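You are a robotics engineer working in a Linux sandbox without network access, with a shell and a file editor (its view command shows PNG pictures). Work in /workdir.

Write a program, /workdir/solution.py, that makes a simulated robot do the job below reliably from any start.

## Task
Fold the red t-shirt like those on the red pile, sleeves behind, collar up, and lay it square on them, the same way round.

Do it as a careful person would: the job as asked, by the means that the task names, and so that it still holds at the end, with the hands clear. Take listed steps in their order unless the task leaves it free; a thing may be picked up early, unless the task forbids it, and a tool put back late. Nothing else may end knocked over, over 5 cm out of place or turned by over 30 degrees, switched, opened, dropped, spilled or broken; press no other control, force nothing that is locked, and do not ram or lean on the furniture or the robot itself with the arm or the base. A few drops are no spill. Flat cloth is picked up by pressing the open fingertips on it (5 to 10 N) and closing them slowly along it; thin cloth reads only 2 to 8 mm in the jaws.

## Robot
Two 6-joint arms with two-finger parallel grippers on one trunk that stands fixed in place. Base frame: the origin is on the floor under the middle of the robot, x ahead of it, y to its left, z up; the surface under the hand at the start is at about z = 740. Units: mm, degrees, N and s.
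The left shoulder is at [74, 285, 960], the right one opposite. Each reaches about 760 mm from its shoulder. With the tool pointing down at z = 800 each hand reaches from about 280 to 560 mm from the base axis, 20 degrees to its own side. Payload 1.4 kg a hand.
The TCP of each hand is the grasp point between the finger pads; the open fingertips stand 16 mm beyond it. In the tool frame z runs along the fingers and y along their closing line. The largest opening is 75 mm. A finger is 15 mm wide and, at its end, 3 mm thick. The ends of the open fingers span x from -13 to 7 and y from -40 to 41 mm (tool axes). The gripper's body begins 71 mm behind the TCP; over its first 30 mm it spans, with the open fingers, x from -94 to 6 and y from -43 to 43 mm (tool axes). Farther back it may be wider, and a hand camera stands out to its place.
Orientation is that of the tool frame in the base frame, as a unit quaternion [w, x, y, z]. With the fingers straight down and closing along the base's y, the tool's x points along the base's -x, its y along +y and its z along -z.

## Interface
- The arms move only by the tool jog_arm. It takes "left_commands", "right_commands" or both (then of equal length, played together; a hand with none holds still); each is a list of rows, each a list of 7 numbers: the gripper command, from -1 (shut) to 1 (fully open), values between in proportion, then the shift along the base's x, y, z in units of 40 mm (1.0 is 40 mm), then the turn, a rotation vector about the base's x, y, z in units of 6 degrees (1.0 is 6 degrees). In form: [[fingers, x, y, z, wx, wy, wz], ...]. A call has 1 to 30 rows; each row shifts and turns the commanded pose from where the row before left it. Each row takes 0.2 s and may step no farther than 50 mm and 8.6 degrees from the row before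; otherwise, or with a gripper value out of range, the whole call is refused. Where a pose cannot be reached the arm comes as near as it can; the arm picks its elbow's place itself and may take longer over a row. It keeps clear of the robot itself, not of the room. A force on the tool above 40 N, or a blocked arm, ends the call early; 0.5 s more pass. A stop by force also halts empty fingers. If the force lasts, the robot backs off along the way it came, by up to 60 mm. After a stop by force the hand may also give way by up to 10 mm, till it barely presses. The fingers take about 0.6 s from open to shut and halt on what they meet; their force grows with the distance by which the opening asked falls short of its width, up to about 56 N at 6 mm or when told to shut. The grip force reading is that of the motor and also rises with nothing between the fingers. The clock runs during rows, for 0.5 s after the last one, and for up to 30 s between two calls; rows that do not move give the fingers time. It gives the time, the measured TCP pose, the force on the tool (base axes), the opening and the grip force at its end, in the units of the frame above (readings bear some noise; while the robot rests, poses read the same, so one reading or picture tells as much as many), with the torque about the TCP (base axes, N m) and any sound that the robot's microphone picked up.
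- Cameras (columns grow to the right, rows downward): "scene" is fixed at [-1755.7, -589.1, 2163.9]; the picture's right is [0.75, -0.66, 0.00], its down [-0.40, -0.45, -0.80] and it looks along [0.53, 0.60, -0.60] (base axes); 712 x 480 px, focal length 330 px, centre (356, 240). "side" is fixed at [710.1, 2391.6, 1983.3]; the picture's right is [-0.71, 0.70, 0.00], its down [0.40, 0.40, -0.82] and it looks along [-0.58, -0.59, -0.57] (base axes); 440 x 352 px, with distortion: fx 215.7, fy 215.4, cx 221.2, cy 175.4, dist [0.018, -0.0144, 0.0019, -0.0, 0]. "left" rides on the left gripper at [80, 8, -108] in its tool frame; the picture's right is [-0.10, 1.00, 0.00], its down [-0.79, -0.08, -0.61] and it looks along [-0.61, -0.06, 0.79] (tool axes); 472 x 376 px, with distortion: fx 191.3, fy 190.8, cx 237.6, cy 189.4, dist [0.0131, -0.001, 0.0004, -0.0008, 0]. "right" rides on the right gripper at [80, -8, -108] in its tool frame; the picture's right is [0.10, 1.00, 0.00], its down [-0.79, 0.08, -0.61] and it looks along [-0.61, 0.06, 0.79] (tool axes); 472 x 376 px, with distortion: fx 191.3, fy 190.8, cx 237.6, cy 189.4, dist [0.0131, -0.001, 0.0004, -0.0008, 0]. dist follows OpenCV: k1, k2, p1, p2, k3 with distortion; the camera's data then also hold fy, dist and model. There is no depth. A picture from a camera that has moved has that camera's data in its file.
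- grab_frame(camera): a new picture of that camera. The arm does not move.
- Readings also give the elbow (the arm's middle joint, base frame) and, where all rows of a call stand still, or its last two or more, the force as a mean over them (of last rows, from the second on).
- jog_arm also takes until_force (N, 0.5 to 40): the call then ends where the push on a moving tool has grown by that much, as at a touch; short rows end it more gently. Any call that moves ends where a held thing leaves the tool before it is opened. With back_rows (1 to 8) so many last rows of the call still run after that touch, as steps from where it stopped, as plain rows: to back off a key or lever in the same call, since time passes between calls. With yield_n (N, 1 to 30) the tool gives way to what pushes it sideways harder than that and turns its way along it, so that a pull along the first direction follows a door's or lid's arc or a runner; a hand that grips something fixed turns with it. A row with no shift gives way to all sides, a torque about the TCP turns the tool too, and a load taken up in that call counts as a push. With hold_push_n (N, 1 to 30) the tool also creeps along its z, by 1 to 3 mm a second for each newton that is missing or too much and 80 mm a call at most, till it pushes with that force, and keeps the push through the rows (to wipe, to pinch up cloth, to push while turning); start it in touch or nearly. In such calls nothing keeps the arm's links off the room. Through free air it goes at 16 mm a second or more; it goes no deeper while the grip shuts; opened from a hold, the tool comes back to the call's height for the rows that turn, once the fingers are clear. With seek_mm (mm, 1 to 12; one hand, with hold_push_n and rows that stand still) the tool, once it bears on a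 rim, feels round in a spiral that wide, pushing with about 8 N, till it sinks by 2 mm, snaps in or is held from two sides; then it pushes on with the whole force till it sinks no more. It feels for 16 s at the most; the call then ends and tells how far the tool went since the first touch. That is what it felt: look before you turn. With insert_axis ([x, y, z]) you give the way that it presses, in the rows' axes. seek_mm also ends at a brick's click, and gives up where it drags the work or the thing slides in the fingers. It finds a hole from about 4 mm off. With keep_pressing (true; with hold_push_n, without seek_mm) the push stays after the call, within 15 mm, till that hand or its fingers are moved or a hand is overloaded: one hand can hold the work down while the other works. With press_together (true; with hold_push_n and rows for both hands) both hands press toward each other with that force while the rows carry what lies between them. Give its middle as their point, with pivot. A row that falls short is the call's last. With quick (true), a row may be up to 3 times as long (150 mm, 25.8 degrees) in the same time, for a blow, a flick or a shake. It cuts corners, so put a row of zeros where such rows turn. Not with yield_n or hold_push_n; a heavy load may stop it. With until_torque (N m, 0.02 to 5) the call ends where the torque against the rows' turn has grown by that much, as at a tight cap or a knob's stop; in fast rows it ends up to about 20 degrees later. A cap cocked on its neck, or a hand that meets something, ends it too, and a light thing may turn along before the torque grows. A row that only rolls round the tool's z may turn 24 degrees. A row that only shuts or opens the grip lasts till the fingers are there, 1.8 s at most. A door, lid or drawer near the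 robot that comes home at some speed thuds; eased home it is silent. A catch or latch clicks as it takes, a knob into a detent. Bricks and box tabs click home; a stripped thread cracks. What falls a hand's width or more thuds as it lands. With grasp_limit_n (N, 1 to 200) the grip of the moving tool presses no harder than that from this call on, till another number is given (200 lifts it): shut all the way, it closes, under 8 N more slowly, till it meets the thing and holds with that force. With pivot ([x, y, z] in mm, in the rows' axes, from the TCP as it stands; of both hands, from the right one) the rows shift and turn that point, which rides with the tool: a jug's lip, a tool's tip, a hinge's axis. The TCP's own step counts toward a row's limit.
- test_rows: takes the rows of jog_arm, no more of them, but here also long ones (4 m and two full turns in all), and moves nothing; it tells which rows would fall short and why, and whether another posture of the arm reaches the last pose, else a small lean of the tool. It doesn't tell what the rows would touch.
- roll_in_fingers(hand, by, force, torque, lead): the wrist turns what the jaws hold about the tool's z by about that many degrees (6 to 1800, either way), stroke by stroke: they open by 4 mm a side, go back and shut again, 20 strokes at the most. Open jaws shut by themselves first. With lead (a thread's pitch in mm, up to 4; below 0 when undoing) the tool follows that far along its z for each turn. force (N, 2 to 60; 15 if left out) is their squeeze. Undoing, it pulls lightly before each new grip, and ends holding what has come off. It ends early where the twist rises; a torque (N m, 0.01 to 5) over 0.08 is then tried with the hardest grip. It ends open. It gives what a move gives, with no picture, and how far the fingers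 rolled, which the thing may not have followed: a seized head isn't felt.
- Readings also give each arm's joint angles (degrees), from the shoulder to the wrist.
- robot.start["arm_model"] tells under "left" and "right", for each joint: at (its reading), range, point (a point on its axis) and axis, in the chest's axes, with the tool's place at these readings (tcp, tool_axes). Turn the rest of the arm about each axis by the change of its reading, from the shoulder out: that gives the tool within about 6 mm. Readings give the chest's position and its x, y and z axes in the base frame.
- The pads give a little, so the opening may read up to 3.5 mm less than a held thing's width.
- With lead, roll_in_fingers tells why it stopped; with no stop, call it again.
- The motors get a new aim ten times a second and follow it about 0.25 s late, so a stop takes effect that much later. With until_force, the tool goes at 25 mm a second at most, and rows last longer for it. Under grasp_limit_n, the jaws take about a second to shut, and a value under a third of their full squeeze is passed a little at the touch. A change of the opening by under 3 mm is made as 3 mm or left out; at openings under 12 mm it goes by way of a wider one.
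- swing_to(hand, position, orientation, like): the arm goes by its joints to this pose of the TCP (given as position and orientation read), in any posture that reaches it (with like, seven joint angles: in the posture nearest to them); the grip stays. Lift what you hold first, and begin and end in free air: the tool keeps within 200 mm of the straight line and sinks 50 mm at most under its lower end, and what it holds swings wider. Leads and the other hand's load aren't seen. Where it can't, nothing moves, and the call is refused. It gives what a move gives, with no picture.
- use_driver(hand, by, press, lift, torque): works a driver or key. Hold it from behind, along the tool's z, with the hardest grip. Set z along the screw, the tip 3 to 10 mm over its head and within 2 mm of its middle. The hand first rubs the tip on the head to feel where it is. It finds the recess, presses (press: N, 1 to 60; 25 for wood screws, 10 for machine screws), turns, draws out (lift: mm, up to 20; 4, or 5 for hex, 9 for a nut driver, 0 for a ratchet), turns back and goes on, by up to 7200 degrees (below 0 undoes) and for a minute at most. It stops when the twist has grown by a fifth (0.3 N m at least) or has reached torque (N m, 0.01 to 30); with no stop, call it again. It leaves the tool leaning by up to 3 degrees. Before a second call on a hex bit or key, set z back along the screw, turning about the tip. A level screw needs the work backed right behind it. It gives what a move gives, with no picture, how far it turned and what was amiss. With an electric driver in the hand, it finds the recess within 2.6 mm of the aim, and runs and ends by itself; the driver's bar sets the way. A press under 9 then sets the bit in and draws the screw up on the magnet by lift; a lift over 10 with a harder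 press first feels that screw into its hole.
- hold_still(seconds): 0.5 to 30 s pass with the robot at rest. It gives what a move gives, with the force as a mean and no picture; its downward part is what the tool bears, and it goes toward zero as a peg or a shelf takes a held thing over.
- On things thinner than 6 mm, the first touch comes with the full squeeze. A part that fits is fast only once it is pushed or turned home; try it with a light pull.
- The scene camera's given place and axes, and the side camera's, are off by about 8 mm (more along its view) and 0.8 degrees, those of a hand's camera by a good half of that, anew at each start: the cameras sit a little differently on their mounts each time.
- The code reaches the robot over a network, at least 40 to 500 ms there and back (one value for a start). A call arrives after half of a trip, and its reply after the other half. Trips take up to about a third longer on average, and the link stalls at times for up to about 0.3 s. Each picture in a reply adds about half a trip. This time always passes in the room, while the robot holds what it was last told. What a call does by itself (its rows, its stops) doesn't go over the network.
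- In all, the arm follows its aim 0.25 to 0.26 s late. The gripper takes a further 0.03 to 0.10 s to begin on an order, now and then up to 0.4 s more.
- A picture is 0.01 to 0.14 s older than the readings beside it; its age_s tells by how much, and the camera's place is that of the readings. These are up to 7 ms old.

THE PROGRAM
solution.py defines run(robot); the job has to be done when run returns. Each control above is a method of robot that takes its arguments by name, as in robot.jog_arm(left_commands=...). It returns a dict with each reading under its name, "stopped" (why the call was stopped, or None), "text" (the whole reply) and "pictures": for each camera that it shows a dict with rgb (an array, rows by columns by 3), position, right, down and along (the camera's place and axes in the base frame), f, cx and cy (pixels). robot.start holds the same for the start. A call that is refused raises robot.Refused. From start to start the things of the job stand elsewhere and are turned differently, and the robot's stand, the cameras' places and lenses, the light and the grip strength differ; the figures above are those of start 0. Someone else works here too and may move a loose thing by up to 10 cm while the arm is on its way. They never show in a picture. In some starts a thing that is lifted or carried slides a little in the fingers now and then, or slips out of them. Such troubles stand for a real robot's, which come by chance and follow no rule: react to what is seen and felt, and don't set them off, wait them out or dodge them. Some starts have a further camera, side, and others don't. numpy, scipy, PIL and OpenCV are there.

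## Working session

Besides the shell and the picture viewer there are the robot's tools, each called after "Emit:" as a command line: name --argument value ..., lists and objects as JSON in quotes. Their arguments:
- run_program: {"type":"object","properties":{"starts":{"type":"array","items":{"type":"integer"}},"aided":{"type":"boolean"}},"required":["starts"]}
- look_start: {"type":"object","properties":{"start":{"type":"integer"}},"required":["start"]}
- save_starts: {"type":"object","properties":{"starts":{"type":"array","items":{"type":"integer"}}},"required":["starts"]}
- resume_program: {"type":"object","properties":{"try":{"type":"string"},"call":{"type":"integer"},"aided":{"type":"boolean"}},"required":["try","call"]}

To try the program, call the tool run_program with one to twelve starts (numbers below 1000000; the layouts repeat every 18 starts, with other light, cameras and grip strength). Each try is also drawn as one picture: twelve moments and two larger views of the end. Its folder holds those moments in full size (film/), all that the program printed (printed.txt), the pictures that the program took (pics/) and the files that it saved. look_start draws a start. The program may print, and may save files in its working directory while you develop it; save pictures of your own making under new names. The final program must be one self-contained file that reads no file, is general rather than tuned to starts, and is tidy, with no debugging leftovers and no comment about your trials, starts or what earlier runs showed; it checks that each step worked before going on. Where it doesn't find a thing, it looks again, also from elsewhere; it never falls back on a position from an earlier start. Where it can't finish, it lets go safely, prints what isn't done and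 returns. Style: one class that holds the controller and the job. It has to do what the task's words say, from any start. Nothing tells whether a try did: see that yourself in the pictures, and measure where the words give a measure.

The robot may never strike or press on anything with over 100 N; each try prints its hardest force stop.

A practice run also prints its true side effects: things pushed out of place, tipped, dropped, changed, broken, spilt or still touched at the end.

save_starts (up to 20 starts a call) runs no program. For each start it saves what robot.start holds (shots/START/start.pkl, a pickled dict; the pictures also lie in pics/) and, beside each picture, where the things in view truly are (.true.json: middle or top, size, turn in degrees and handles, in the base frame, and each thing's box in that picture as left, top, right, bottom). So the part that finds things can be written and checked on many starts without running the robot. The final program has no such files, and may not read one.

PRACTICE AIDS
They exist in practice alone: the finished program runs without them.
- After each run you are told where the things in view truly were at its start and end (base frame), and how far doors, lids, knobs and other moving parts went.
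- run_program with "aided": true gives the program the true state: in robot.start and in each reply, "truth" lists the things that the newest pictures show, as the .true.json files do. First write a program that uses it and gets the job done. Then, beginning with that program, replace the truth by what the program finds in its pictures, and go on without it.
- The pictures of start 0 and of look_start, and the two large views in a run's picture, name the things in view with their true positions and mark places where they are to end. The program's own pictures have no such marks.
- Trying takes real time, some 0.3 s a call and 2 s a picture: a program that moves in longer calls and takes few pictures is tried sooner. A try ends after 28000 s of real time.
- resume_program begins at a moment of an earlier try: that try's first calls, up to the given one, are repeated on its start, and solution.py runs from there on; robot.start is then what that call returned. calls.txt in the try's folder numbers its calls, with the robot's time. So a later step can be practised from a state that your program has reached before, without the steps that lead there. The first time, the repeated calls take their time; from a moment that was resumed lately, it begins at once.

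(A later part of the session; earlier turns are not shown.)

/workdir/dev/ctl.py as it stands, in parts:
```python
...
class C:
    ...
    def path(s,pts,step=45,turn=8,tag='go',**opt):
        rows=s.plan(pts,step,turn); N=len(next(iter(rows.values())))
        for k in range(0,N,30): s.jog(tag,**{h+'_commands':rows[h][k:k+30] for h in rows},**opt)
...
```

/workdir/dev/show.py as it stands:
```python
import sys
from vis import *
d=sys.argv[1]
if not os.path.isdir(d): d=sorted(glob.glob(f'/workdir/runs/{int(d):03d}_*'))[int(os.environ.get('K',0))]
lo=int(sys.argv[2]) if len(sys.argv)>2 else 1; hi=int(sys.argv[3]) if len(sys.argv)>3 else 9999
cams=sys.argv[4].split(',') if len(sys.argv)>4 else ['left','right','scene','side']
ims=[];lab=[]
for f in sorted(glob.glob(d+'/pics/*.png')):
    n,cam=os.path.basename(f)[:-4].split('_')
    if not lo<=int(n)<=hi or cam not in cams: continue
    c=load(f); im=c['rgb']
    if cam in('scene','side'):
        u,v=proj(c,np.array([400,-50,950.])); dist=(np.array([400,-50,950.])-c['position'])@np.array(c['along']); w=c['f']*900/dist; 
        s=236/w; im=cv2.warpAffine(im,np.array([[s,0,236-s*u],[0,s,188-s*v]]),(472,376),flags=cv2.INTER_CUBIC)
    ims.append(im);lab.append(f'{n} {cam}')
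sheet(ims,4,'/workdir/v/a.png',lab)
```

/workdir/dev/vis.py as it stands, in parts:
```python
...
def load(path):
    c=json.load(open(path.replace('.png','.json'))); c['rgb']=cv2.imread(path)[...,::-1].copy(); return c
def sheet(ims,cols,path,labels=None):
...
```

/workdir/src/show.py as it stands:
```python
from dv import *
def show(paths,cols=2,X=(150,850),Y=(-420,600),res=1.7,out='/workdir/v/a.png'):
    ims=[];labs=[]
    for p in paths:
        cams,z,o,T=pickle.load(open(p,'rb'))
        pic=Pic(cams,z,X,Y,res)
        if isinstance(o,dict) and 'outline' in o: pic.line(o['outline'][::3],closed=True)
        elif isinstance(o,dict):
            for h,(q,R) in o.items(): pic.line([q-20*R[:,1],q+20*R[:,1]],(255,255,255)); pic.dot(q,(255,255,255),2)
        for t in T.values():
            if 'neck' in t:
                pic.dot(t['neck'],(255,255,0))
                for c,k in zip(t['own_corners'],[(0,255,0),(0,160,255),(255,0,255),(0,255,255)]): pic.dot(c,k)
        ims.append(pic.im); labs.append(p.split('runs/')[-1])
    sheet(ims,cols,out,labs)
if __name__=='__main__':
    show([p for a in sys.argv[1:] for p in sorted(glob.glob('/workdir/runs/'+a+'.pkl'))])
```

```bash
cd /workdir; for s in 9 5 2 7; do echo "--- $s"; cat runs/024_start$s/log.txt | sed -n '/saved T1/,$p' | cut -c1-240 | grep -v -E '^ *[~^]|== pushed' ; done; cd src; cat > last.py <<'E'
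from show import *
def after(run,tag):
    n=pickle.load(open(run+f'/state_{tag}.pkl','rb'))['n']
    v=sorted(glob.glob(run+'/view*.pkl'))
    return [p for p in v if int(p[-7:-4])>=n][0]
if __name__=='__main__':
    runs=[r for a in sys.argv[1:] for r in sorted(glob.glob(f'/workdir/runs/{a}*')) if os.path.exists(r+'/state_laid.pkl')]
    show([after(r,'laid') for r in runs],4,(190,720),(-420,40),1.0,'/workdir/v/a.png')
    runs=[r for r in runs if os.path.exists(r+'/state_pushed.pkl')]
    if runs: show([after(r,'pushed') for r in runs],2,(200,720),(-380,560),1.3,'/workdir/v/b.png')
E
python3 last.py 024
```

```text
--- 9
== saved T1 54
   view061 [608 203 742][562 482 742] [560 17 744] [421 -22 741] [536 512 750] open 0.51 top 780.0 ('[561 -520 769]', -1.0) ('[567 -519 749]', -4.0)
   PILE {'heading': -3.9, 'foot': array([ 362.5, -519.7,    0. ]), 'width': 264.3, 'length': 334.4}
   lean 48 2 14.0
   push [ 546.  -532.2    0. ] [-50.8 167.4   0. ] -1.1 52.8
#62 623s t125.9  r[562 -584 765] e[26 -75 17] w13.5
#63 627s t127.5  r[546 -527 765] e[9 -17 17] w13.5
   view071 [608 203 742][562 482 742] [560 17 744] [421 -22 741] [536 512 750] open 0.51 top 780.0 ('[545 -371 769]', -4.0) ('[558 -454 749]', -4.0)
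   PILE {'heading': -4.6, 'foot': array([ 360.5, -402.2,    0. ]), 'width': 333.9, 'length': 320.1}
   lean 32 5 15.1
   push [ 541.1 -451.8    0. ] [-47.2 127.3   0. ] -0.7 64.8
#72 652s t145.2  r[566 -506 763] e[20 -36 16] w14.4
#73 654s t146.2  r[559 -490 763] e[13 -20 16] w14.4
   view081 [608 203 742][562 482 742] [560 17 744] [421 -22 741] [536 512 750] open 0.51 top 780.0 ('[537 -334 769]', -1.0) ('[555 -418 749]', -1.0)
   PILE {'heading': -1.7, 'foot': array([ 354.6, -374.2,    0. ]), 'width': 337.4, 'length': 318.6}
   lean 24 5 19.6
   push [ 537.4 -416.1    0. ] [-42.8 108.8   0. ] -2.2 57.6
#82 677s t163.9  r[546 -461 747] e[3 -11 1] w19.9
#83 679s t164.7  r[545 -461 747] e[3 -11 0] w19.9
   view091 [608 203 742][562 482 742] [560 17 744] [421 -22 741] [536 512 750] open 0.51 top 780.0 ('[506 -222 769]', -3.0) ('[521 -307 749]', -2.0)
   PILE {'heading': -2.6, 'foot': array([ 323.1, -263.7,    0. ]), 'width': 338.3, 'length': 326.1}
   lean 4 5 64.0
   push [ 505.2 -308.9    0. ] [-43.4 110.2   0. ] -3.4 58.8
#92 711s t182.4  r[511 -355 743] e[5 -12 0] w64.0
#93 714s t183.2  r[510 -355 742] e[5 -12 0] w64.0
   view101 [608 203 742][562 482 742] [560 17 744] [419 -20 741] [536 512 750] open 0.5 top 780.0 ('[484 -117 769]', -5.0) ('[495 -203 749]', -5.0)
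   PILE {'heading': -3.4, 'foot': array([ 300.4, -154.3,    0. ]), 'width': 339.5, 'length': 334.4}
   view108 [608 203 742][562 482 742] [560 17 744] [419 -20 741] [536 512 750] open 0.5 top 780.0 ('[484 -117 769]', -5.0) ('[495 -203 749]', -5.0)
== saved pushed 108
   BOX {'heading': -3.2, 'foot': array([272.9, 228. ,   0. ]), 'width': 501.0, 'length': 393.2} [[624.  264. ]
 [603.9 118.4]] weft -7.0 warp -9.0
   side [281.4  93.8   0. ] [526.   61.6   0. ] 342.6 -7.5
   pinch at [278 97 740][15 0] [522 58 743][40 21]
#112 876s t215.6  l[284 89 744] e[7 -8 19] w4.8 r[525 67 746] e[2 7 18] w7.8
#113 952s t220.7  l[339 11 1314] e[7 0 -8] w4.4 r[554 -61 1317] e[-5 9 -6] w7.2
#114 971s t221.7  l[337 11 1311] e[11 -1 -11] w4.4 r[556 -61 1320] e[-8 10 -2] w7.2
== side hang
   truth [609 -64 1217] [580 -60 913] [583 -67 1315] [493 -49 1143] [527 -5 851]
#119 1118s t231.1  l[324 -54 1067] e[1 -11 10] w4.2 r[549 -71 1066] e[-4 -15 10] w6.5
#120 1132s t232.5  l[324 -44 1055] e[1 -1 -2] w4.2 r[551 -58 1054] e[-3 -1 -3] w6.5
== reverse
   truth [623 -45 935] [549 -213 789] [573 -81 1037] [483 -90 884] [496 -230 780]
#125 1213s t238.8  l[309 -316 801] e[2 1 5] w4.2 r[536 -330 791] e[-1 1 -5] w6.3
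== down
   truth [620 -194 781] [550 -214 780] [552 -320 761] [494 -220 792] [496 -230 780]
== saved laid 129
   view136 [621 -193 781][550 -214 780] [558 -316 761] [494 -220 792] [496 -230 780] open 0.29 top 816.0 ('[484 -117 769]', -5.0) ('[495 -203 749]', -5.0)
   lean 0 5 64.0
   push [ 481.8 -202.7    0. ] [  44.6 -165.5    0. ] -0.3 -46.6
#137 1324s t259.6  r[480 -155 765] e[-11 71 24] w64.0
#138 1341s t261.0  r[490 -197 764] e[0 29 24] w64.0
   view146 [679 -349 783][605 -372 783] [619 -440 761] [550 -386 796] [552 -393 783] open 0.28 top 815.0 ('[537 -281 770]', -2.0) ('[551 -364 749]', -2.0)
   PILE {'heading': -1.6, 'foot': array([ 349.5, -330. ,    0. ]), 'width': 334.6, 'length': 316.1}
   lean 0 5 64.0
   push [ 533.4 -335.3    0. ] [  9.  -98.5   0. ] -1.1 -15.2
#147 1411s t278.4  r[538 -270 756] e[3 24 16] w64.0
   view155 [706 -446 784][632 -473 785] [648 -528 761] [579 -492 797] [580 -497 785] open 0.28 top 816.0 ('[559 -387 771]', 1.0) ('[575 -465 749]', 1.0)
   PILE {'heading': 1.1, 'foot': array([ 370.7, -441.1,    0. ]), 'width': 330.0, 'length': 315.5}
   lean 0 5 64.0
   push [ 554.7 -437.6    0. ] [-11.8 -94.6  -0. ] -5.0 28.4
#156 1474s t295.5  r[588 -375 756] e[7 20 16] w63.8
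   view164 [704 -562 786][629 -582 786] [642 -631 761] [575 -602 798] [576 -604 787] open 0.28 top 817.0 ('[561 -493 772]', -3.0) ('[573 -572 749]', -3.0)
   PILE {'heading': -1.4, 'foot': array([ 366.9, -540. ,    0. ]), 'width': 326.4, 'length': 318.1}
--- 5
== saved T1 55
   view062 [608 221 742][593 460 728] [544 14 742] [489 -3 744] [499 461 629] open 0.48 top 764.0 ('[413 -582 769]', 8.0) ('[416 -570 749]', 6.0)
   PILE {'heading': 6.5, 'foot': array([ 234.7, -609.9,    0. ]), 'width': 271.6, 'length': 350.4}
   lean 48 5 14.0
   push [ 417.5 -589.     0. ] [ 28.4 131.1   0. ] -4.2 -50.7
#63 668s t139.4  r[401 -614 749] e[1 -14 0] w12.2
   view071 [608 221 742][593 460 728] [544 14 742] [489 -3 744] [499 461 629] open 0.48 top 764.0 ('[446 -457 769]', 0.0) ('[446 -458 749]', 0.0)
   PILE {'heading': -0.3, 'foot': array([ 263.7, -464.6,    0. ]), 'width': 266.0, 'length': 347.7}
   lean 0 5 64.0
   push [ 447.8 -462.7    0. ] [ 16.2 131.7   0. ] -2.9 -19.0
#72 688s t158.0  r[444 -490 742] e[6 -20 1] w64.1
#73 690s t158.9  r[443 -487 743] e[6 -18 1] w64.1
   view081 [608 221 742][593 460 728] [544 14 742] [489 -3 744] [499 461 629] open 0.48 top 764.0 ('[457 -334 769]', -2.0) ('[458 -336 749]', -2.0)
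   PILE {'heading': -1.8, 'foot': array([ 274.4, -335.3,    0. ]), 'width': 265.8, 'length': 347.0}
   lean 0 5 64.0
   push [ 458.4 -338.     0. ] [ 17.6 138.7   0. ] -4.2 -16.5
#82 711s t177.2  r[450 -352 740] e[5 -15 -1] w64.1
#83 714s t178.2  r[451 -352 740] e[5 -15 -1] w64.1
   view091 [608 221 742][593 460 728] [544 14 742] [489 -3 744] [499 461 629] open 0.48 top 764.0 ('[472 -201 769]', -5.0) ('[472 -206 749]', -5.0)
   PILE {'heading': -4.2, 'foot': array([ 296.4, -168.6,    0. ]), 'width': 315.0, 'length': 343.8}
   view098 [608 221 742][593 460 728] [544 14 742] [489 -3 744] [499 461 629] open 0.48 top 764.0 ('[472 -201 769]', -5.0) ('[472 -206 749]', -5.0)
== saved pushed 98
   BOX {'heading': -3.8, 'foot': array([279.7, 226.2,   0. ]), 'width': 474.5, 'length': 349.4} [[633.9 290.7]
 [619.7 145.7]] weft -2.5 warp -5.0
   side [287.6 102.8   0. ] [532.9  84.7   0. ] 346.9 -4.2
   pinch at [284 106 740][15 0] [529 82 743][40 27]
#102 774s t206.0 stopped in row 9 (left hand): the held thing left the tool; the commanded pose is now the measured one l[287 101 748] e[3 -5 22] w27.0 r[536 90 753] e[6 8 24] w26.3 stopped in row 9 (left hand): the held thing left the tool
#103 813s t208.9  l[289 100 744] e[5 -6 19] w3.6 r[537 90 750] e[7 9 20] w2.9
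#104 880s t214.2  l[335 14 1309] e[5 2 -13] w3.2 r[560 -68 1313] e[-2 6 -10] w2.5
#105 888s t215.3  l[332 15 1308] e[8 1 -14] w3.2 r[560 -68 1318] e[-7 7 -4] w2.5
== side hang
   truth [599 -101 1198] [427 -35 852] [356 -64 1030] [496 -71 1122] [517 16 854]
#110 975s t225.3  l[322 -53 1063] e[2 -10 5] w3.2 r[558 -78 1066] e[-5 -17 9] w2.2
#111 988s t226.8  l[323 -42 1051] e[2 0 -6] w3.2 r[559 -64 1052] e[-4 -5 -5] w2.2
== reverse
   truth [600 -76 908] [411 -239 793] [323 -150 805] [488 -112 865] [491 -207 782]
#116 1061s t233.4  l[306 -315 804] e[5 1 9] w3.2 r[543 -334 795] e[1 1 -1] w2.2
== down
   truth [584 -171 781] [411 -241 782] [321 -156 788] [491 -174 815] [491 -207 780]
== saved laid 120
   view127 [584 -169 781][411 -241 782] [321 -156 788] [491 -173 813] [491 -208 780] open 0.26 top 870.0 ('[472 -201 769]', -5.0) ('[472 -206 749]', -5.0)
--- 2
== saved T1 54
   view061 [618 186 742][601 444 742] [529 49 742] [478 -13 741] [550 492 759] open 0.49 top 772.0 ('[370 -538 769]', -1.0) ('[375 -537 749]', -4.0)
   PILE {'heading': -2.6, 'foot': array([ 177.6, -528.2,    0. ]), 'width': 270.1, 'length': 351.4}
   lean 0 5 64.0
   push [ 361.4 -536.5    0. ] [ 46.8 112.    0. ] -1.1 -52.4
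#62 673s t132.7  r[342 -588 743] e[-5 -27 2] w64.0
#63 675s t133.7  r[347 -574 743] e[0 -13 1] w64.0
   view071 [618 186 742][601 444 742] [529 49 742] [478 -13 741] [550 492 759] open 0.49 top 772.0 ('[408 -428 769]', -2.0) ('[409 -433 749]', -4.0)
   PILE {'heading': -2.3, 'foot': array([ 211.5, -420.4,    0. ]), 'width': 267.6, 'length': 352.6}
   lean 0 5 64.0
   push [ 395.4 -426.4    0. ] [ 49.1 113.2   0. ] -1.9 -56.1
#72 696s t151.3  r[377 -461 740] e[-1 -13 -1] w63.7
#73 697s t152.0  r[377 -461 740] e[-2 -13 -1] w63.7
   view081 [618 186 742][601 444 742] [529 49 742] [478 -13 741] [550 492 759] open 0.49 top 772.0 ('[444 -320 769]', -3.0) ('[446 -325 749]', -5.0)
   PILE {'heading': -3.5, 'foot': array([ 249.7, -306. ,    0. ]), 'width': 265.9, 'length': 346.8}
   lean 0 5 64.0
   push [ 433.5 -315.3    0. ] [ 49.1 115.5   0. ] -2.5 -51.8
#82 719s t169.1  r[408 -357 739] e[-8 -25 -1] w64.3
#83 727s t170.1  r[413 -341 740] e[-3 -8 -1] w64.3
   view091 [618 186 742][601 444 742] [529 49 742] [475 -11 741] [550 492 759] open 0.48 top 772.0 ('[483 -203 769]', -5.0) ('[484 -210 749]', -6.0)
   PILE {'heading': -3.9, 'foot': array([ 293.1, -160.9,    0. ]), 'width': 314.7, 'length': 340.8}
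   view098 [618 186 742][601 444 742] [529 49 742] [475 -11 741] [550 492 759] open 0.48 top 772.0 ('[483 -203 769]', -5.0) ('[484 -210 749]', -6.0)
== saved pushed 98
   BOX {'heading': -3.7, 'foot': array([273.8, 236.5,   0. ]), 'width': 501.8, 'length': 347.5} [[623.7 263.5]
 [607.1 117.9]] weft -5.0 warp -6.5
   side [280.1  85.1   0. ] [525.   59.4   0. ] 343.8 -6.0
   pinch at [277 89 740][15 0] [521 56 743][40 21]
#102 1028s t212.5  l[282 82 743] e[6 -7 19] w5.1 r[522 64 747] e[0 8 20] w7.8
#103 1098s t217.6  l[335 19 1312] e[10 1 -10] w4.6 r[544 -52 1311] e[-7 11 -10] w7.6
#104 1109s t218.6  l[332 19 1311] e[13 -1 -11] w4.6 r[546 -53 1316] e[-10 13 -6] w7.6
== side hang
   truth [610 -49 1232] [608 -54 970] [553 -52 1306] [505 -45 1136] [535 -1 863]
#109 1228s t228.5  l[318 -46 1067] e[1 -11 9] w4.3 r[537 -69 1068] e[-5 -19 11] w7.3
#110 1246s t229.9  l[317 -37 1054] e[0 -2 -3] w4.3 r[537 -57 1054] e[-4 -6 -3] w7.3
== reverse
   truth [623 -41 950] [583 -160 781] [541 -64 1043] [492 -110 889] [493 -212 781]
#115 1328s t235.8  l[300 -309 799] e[2 0 4] w4.3 r[524 -325 801] e[2 0 5] w7.3
== down
   truth [622 -213 781] [582 -158 781] [520 -332 796] [497 -265 780] [493 -212 780]
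== saved laid 119
   view126 [622 -213 781][582 -158 781] [515 -334 794] [497 -265 780] [493 -212 780] open 0.31 top 826.0 ('[483 -203 769]', -5.0) ('[484 -210 749]', -6.0)
   lean 12 5 38.2
   push [ 475.1 -195.7    0. ] [ -46.9 -113.    -0. ] 0.4 46.8
#127 1460s t260.8  r[492 -154 749] e[9 18 4] w38.3
   view135 [591 -316 781][550 -262 781] [484 -447 792] [466 -373 780] [460 -315 780] open 0.31 top 822.0 ('[452 -303 769]', -5.0) ('[453 -309 749]', -6.0)
   PILE {'heading': -3.2, 'foot': array([ 256.1, -300.2,    0. ]), 'width': 319.0, 'length': 334.3}
   lean 0 5 64.0
   push [ 439.9 -310.4    0. ] [ -49.1 -112.5   -0. ] 0.3 51.8
#136 1534s t278.3  r[458 -273 742] e[9 13 1] w63.7
#137 1540s t279.0  r[457 -274 742] e[8 13 1] w63.7
   view145 [560 -430 781][517 -377 781] [457 -565 792] [437 -491 780] [429 -434 780] open 0.32 top 822.0 ('[420 -421 769]', -3.0) ('[422 -426 749]', -5.0)
   PILE {'heading': -0.7, 'foot': array([ 223.5, -427.3,    0. ]), 'width': 316.5, 'length': 337.6}
   lean 0 5 64.0
   push [ 407.4 -429.7    0. ] [ -55.1 -106.7   -0. ] -1.8 71.9
#146 1593s t296.0  r[437 -389 741] e[7 11 1] w63.7
#147 1600s t296.8  r[437 -389 741] e[7 11 1] w63.7
   view155 [522 -547 781][480 -492 781] [416 -680 791] [398 -606 780] [391 -547 780] open 0.31 top 822.0 ('[382 -534 769]', -4.0) ('[384 -540 749]', -6.0)
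   PILE {'heading': -2.0, 'foot': array([ 182.7, -537.2,    0. ]), 'width': 314.7, 'length': 344.7}
--- 7
== saved T1 55
   view062 [611 209 742][556 479 743] [568 5 746] [426 -21 741] [548 507 761] open 0.49 top 773.0 ('[477 -374 769]', 5.0) ('[480 -365 749]', 3.0)
   PILE {'heading': 4.2, 'foot': array([ 286.1, -387.4,    0. ]), 'width': 271.3, 'length': 345.7}
   lean 0 5 64.0
   push [ 469.6 -374.     0. ] [ 4.1 87.6  0. ] -5.1 -26.5
#63 891s t139.9  r[451 -444 744] e[7 -18 3] w64.2
   view071 [611 209 742][556 479 743] [568 5 746] [426 -21 741] [548 507 761] open 0.49 top 773.0 ('[479 -291 769]', 1.0) ('[483 -293 749]', -1.0)
   PILE {'heading': 0.2, 'foot': array([ 287.8, -294.3,    0. ]), 'width': 268.1, 'length': 347.2}
   lean 0 5 64.0
   push [ 471.8 -292.1    0. ] [ 1.6 92.9  0. ] -6.2 -13.4
#72 917s t157.9  r[450 -349 744] e[5 -12 2] w64.0
   view080 [611 209 742][556 479 743] [568 5 746] [426 -21 741] [548 507 761] open 0.49 top 773.0 ('[481 -200 769]', -4.0) ('[484 -206 749]', -6.0)
   PILE {'heading': -3.6, 'foot': array([ 296.8, -168.5,    0. ]), 'width': 308.5, 'length': 341.1}
   view087 [611 209 742][556 479 743] [568 5 746] [426 -21 741] [548 507 761] open 0.49 top 773.0 ('[481 -200 769]', -4.0) ('[484 -206 749]', -6.0)
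== saved pushed 87
   BOX {'heading': -4.7, 'foot': array([278.1, 248.3,   0. ]), 'width': 512.3, 'length': 350.1} [[631.6 275.6]
 [609.8 131.7]] weft -5.5 warp -7.5
   side [282.2 103.9   0. ] [526.6  74.1   0. ] 345.1 -7.0
   pinch at [278 107 740][15 0] [523 71 743][40 24]
#91 998s t186.0 stopped in row 10 (left hand): the held thing left the tool; the commanded pose is now the measured one l[281 102 745] e[2 -5 20] w18.9 r[535 82 757] e[12 11 29] w21.8 stopped in row 10 (left hand): the held thing left the t
#92 1039s t188.9  l[283 101 742] e[4 -5 17] w4.6 r[534 81 753] e[11 9 25] w5.5
#93 1117s t194.8  l[332 20 1312] e[5 4 -10] w4.2 r[560 -68 1310] e[-4 1 -12] w5.1
#94 1125s t195.7  l[329 18 1309] e[7 0 -12] w4.2 r[561 -70 1313] e[-8 1 -9] w5.1
== side hang
   truth [622 -63 1206] [577 -50 917] [585 -49 1264] [498 -65 1119] [533 25 848]
#99 1227s t206.3  l[321 -48 1064] e[3 -10 7] w4.0 r[560 -72 1064] e[-7 -18 8] w4.4
#100 1247s t207.8  l[320 -38 1050] e[2 0 -7] w4.0 r[562 -61 1049] e[-5 -6 -8] w4.4
== reverse
   truth [631 -54 925] [548 -203 782] [583 -63 996] [494 -98 861] [495 -221 781]
#105 1332s t214.3  l[308 -316 805] e[6 -3 8] w4.0 r[548 -327 794] e[-2 2 -1] w4.4
== down
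   truth [628 -196 781] [548 -203 781] [555 -314 781] [495 -205 792] [495 -221 781]
== saved laid 109
   view116 [628 -201 781][548 -203 781] [555 -321 783] [496 -205 792] [495 -221 781] open 0.3 top 831.0 ('[481 -200 769]', -4.0) ('[484 -206 749]', -6.0)
```

View /workdir/v/a.png

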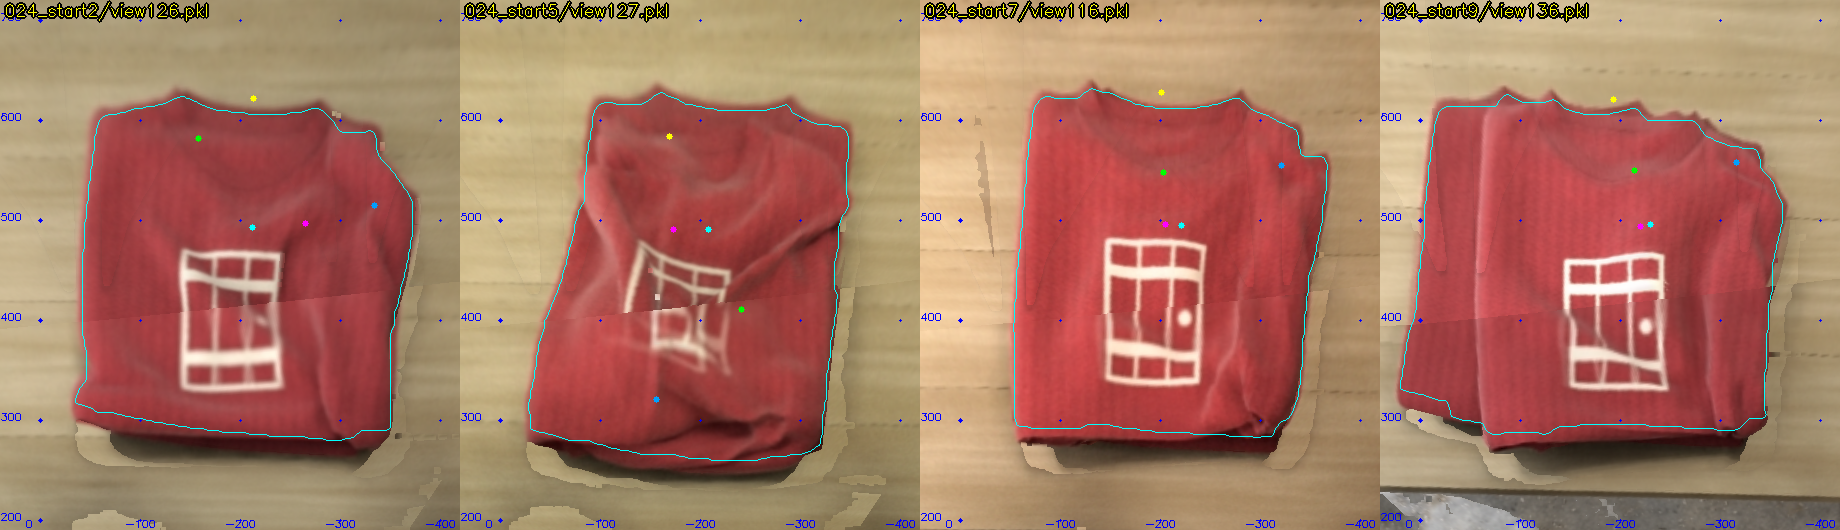

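View /workdir/v/b.png

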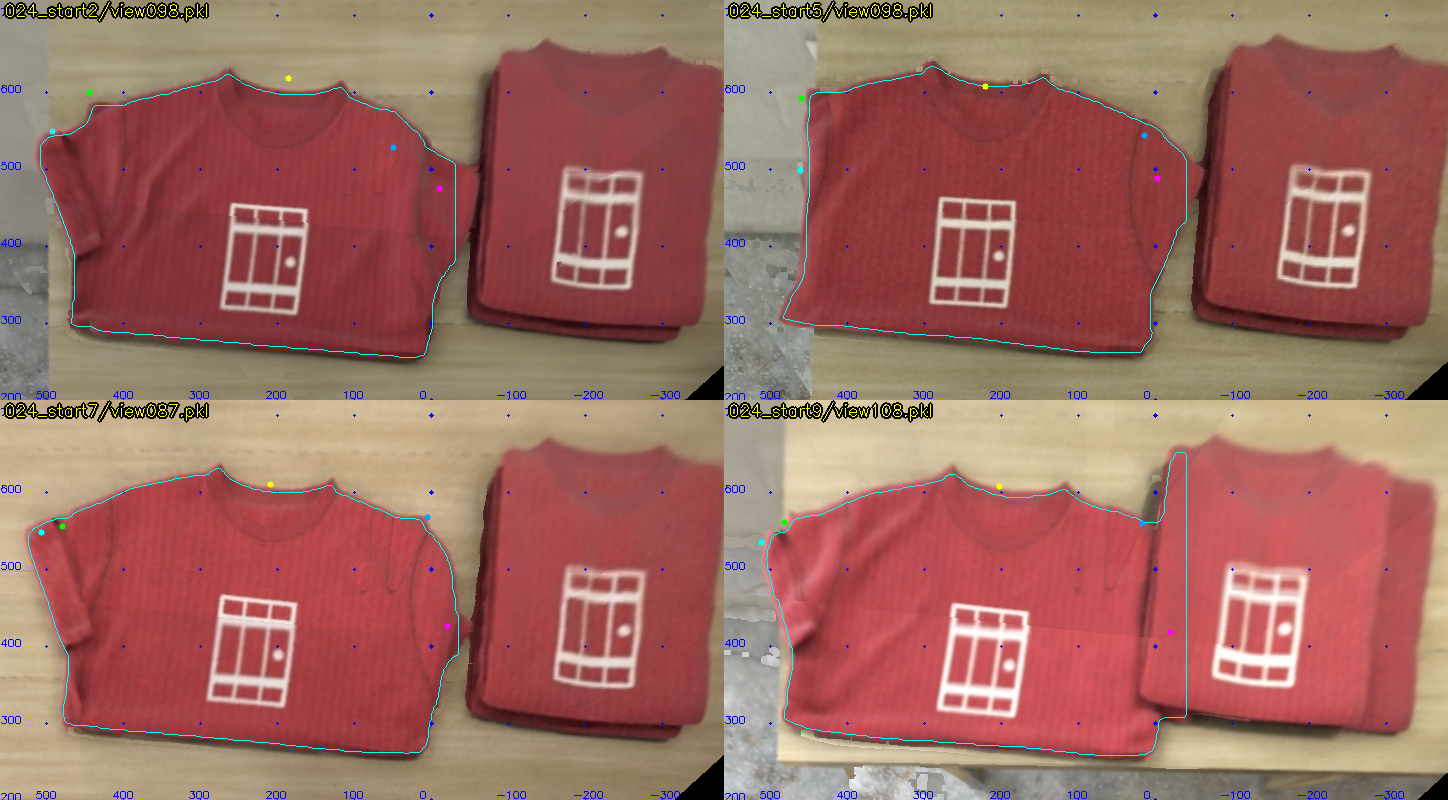

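```bash
cd /workdir/src; python3 -c "
from dv import *
ims=[];labs=[]
for p in ['024_start2/view126','024_start7/view116','024_start9/view136']:
    cams=pickle.load(open('/workdir/runs/'+p+'.pkl','rb'))[0]
    for c in cams: ims.append(cv2.resize(c['rgb'][:230,60:412],None,fx=1.7,fy=1.7,interpolation=cv2.INTER_CUBIC)); labs.append(p+str(c['position'].round()))
sheet(ims,3,'/workdir/v/a.png',labs)
ims=[];labs=[]
for s in (2,7):
  for p in sorted(glob.glob(f'/workdir/runs/024_start{s}/mark*.pkl')):
    cams=pickle.load(open(p,'rb'))[0]
    for c,h in zip(cams,'LR'): ims.append(c['rgb']); labs.append(p[-18:]+h)
sheet(ims,4,'/workdir/v/b.png',labs)
"
```

```text
(no output)
```

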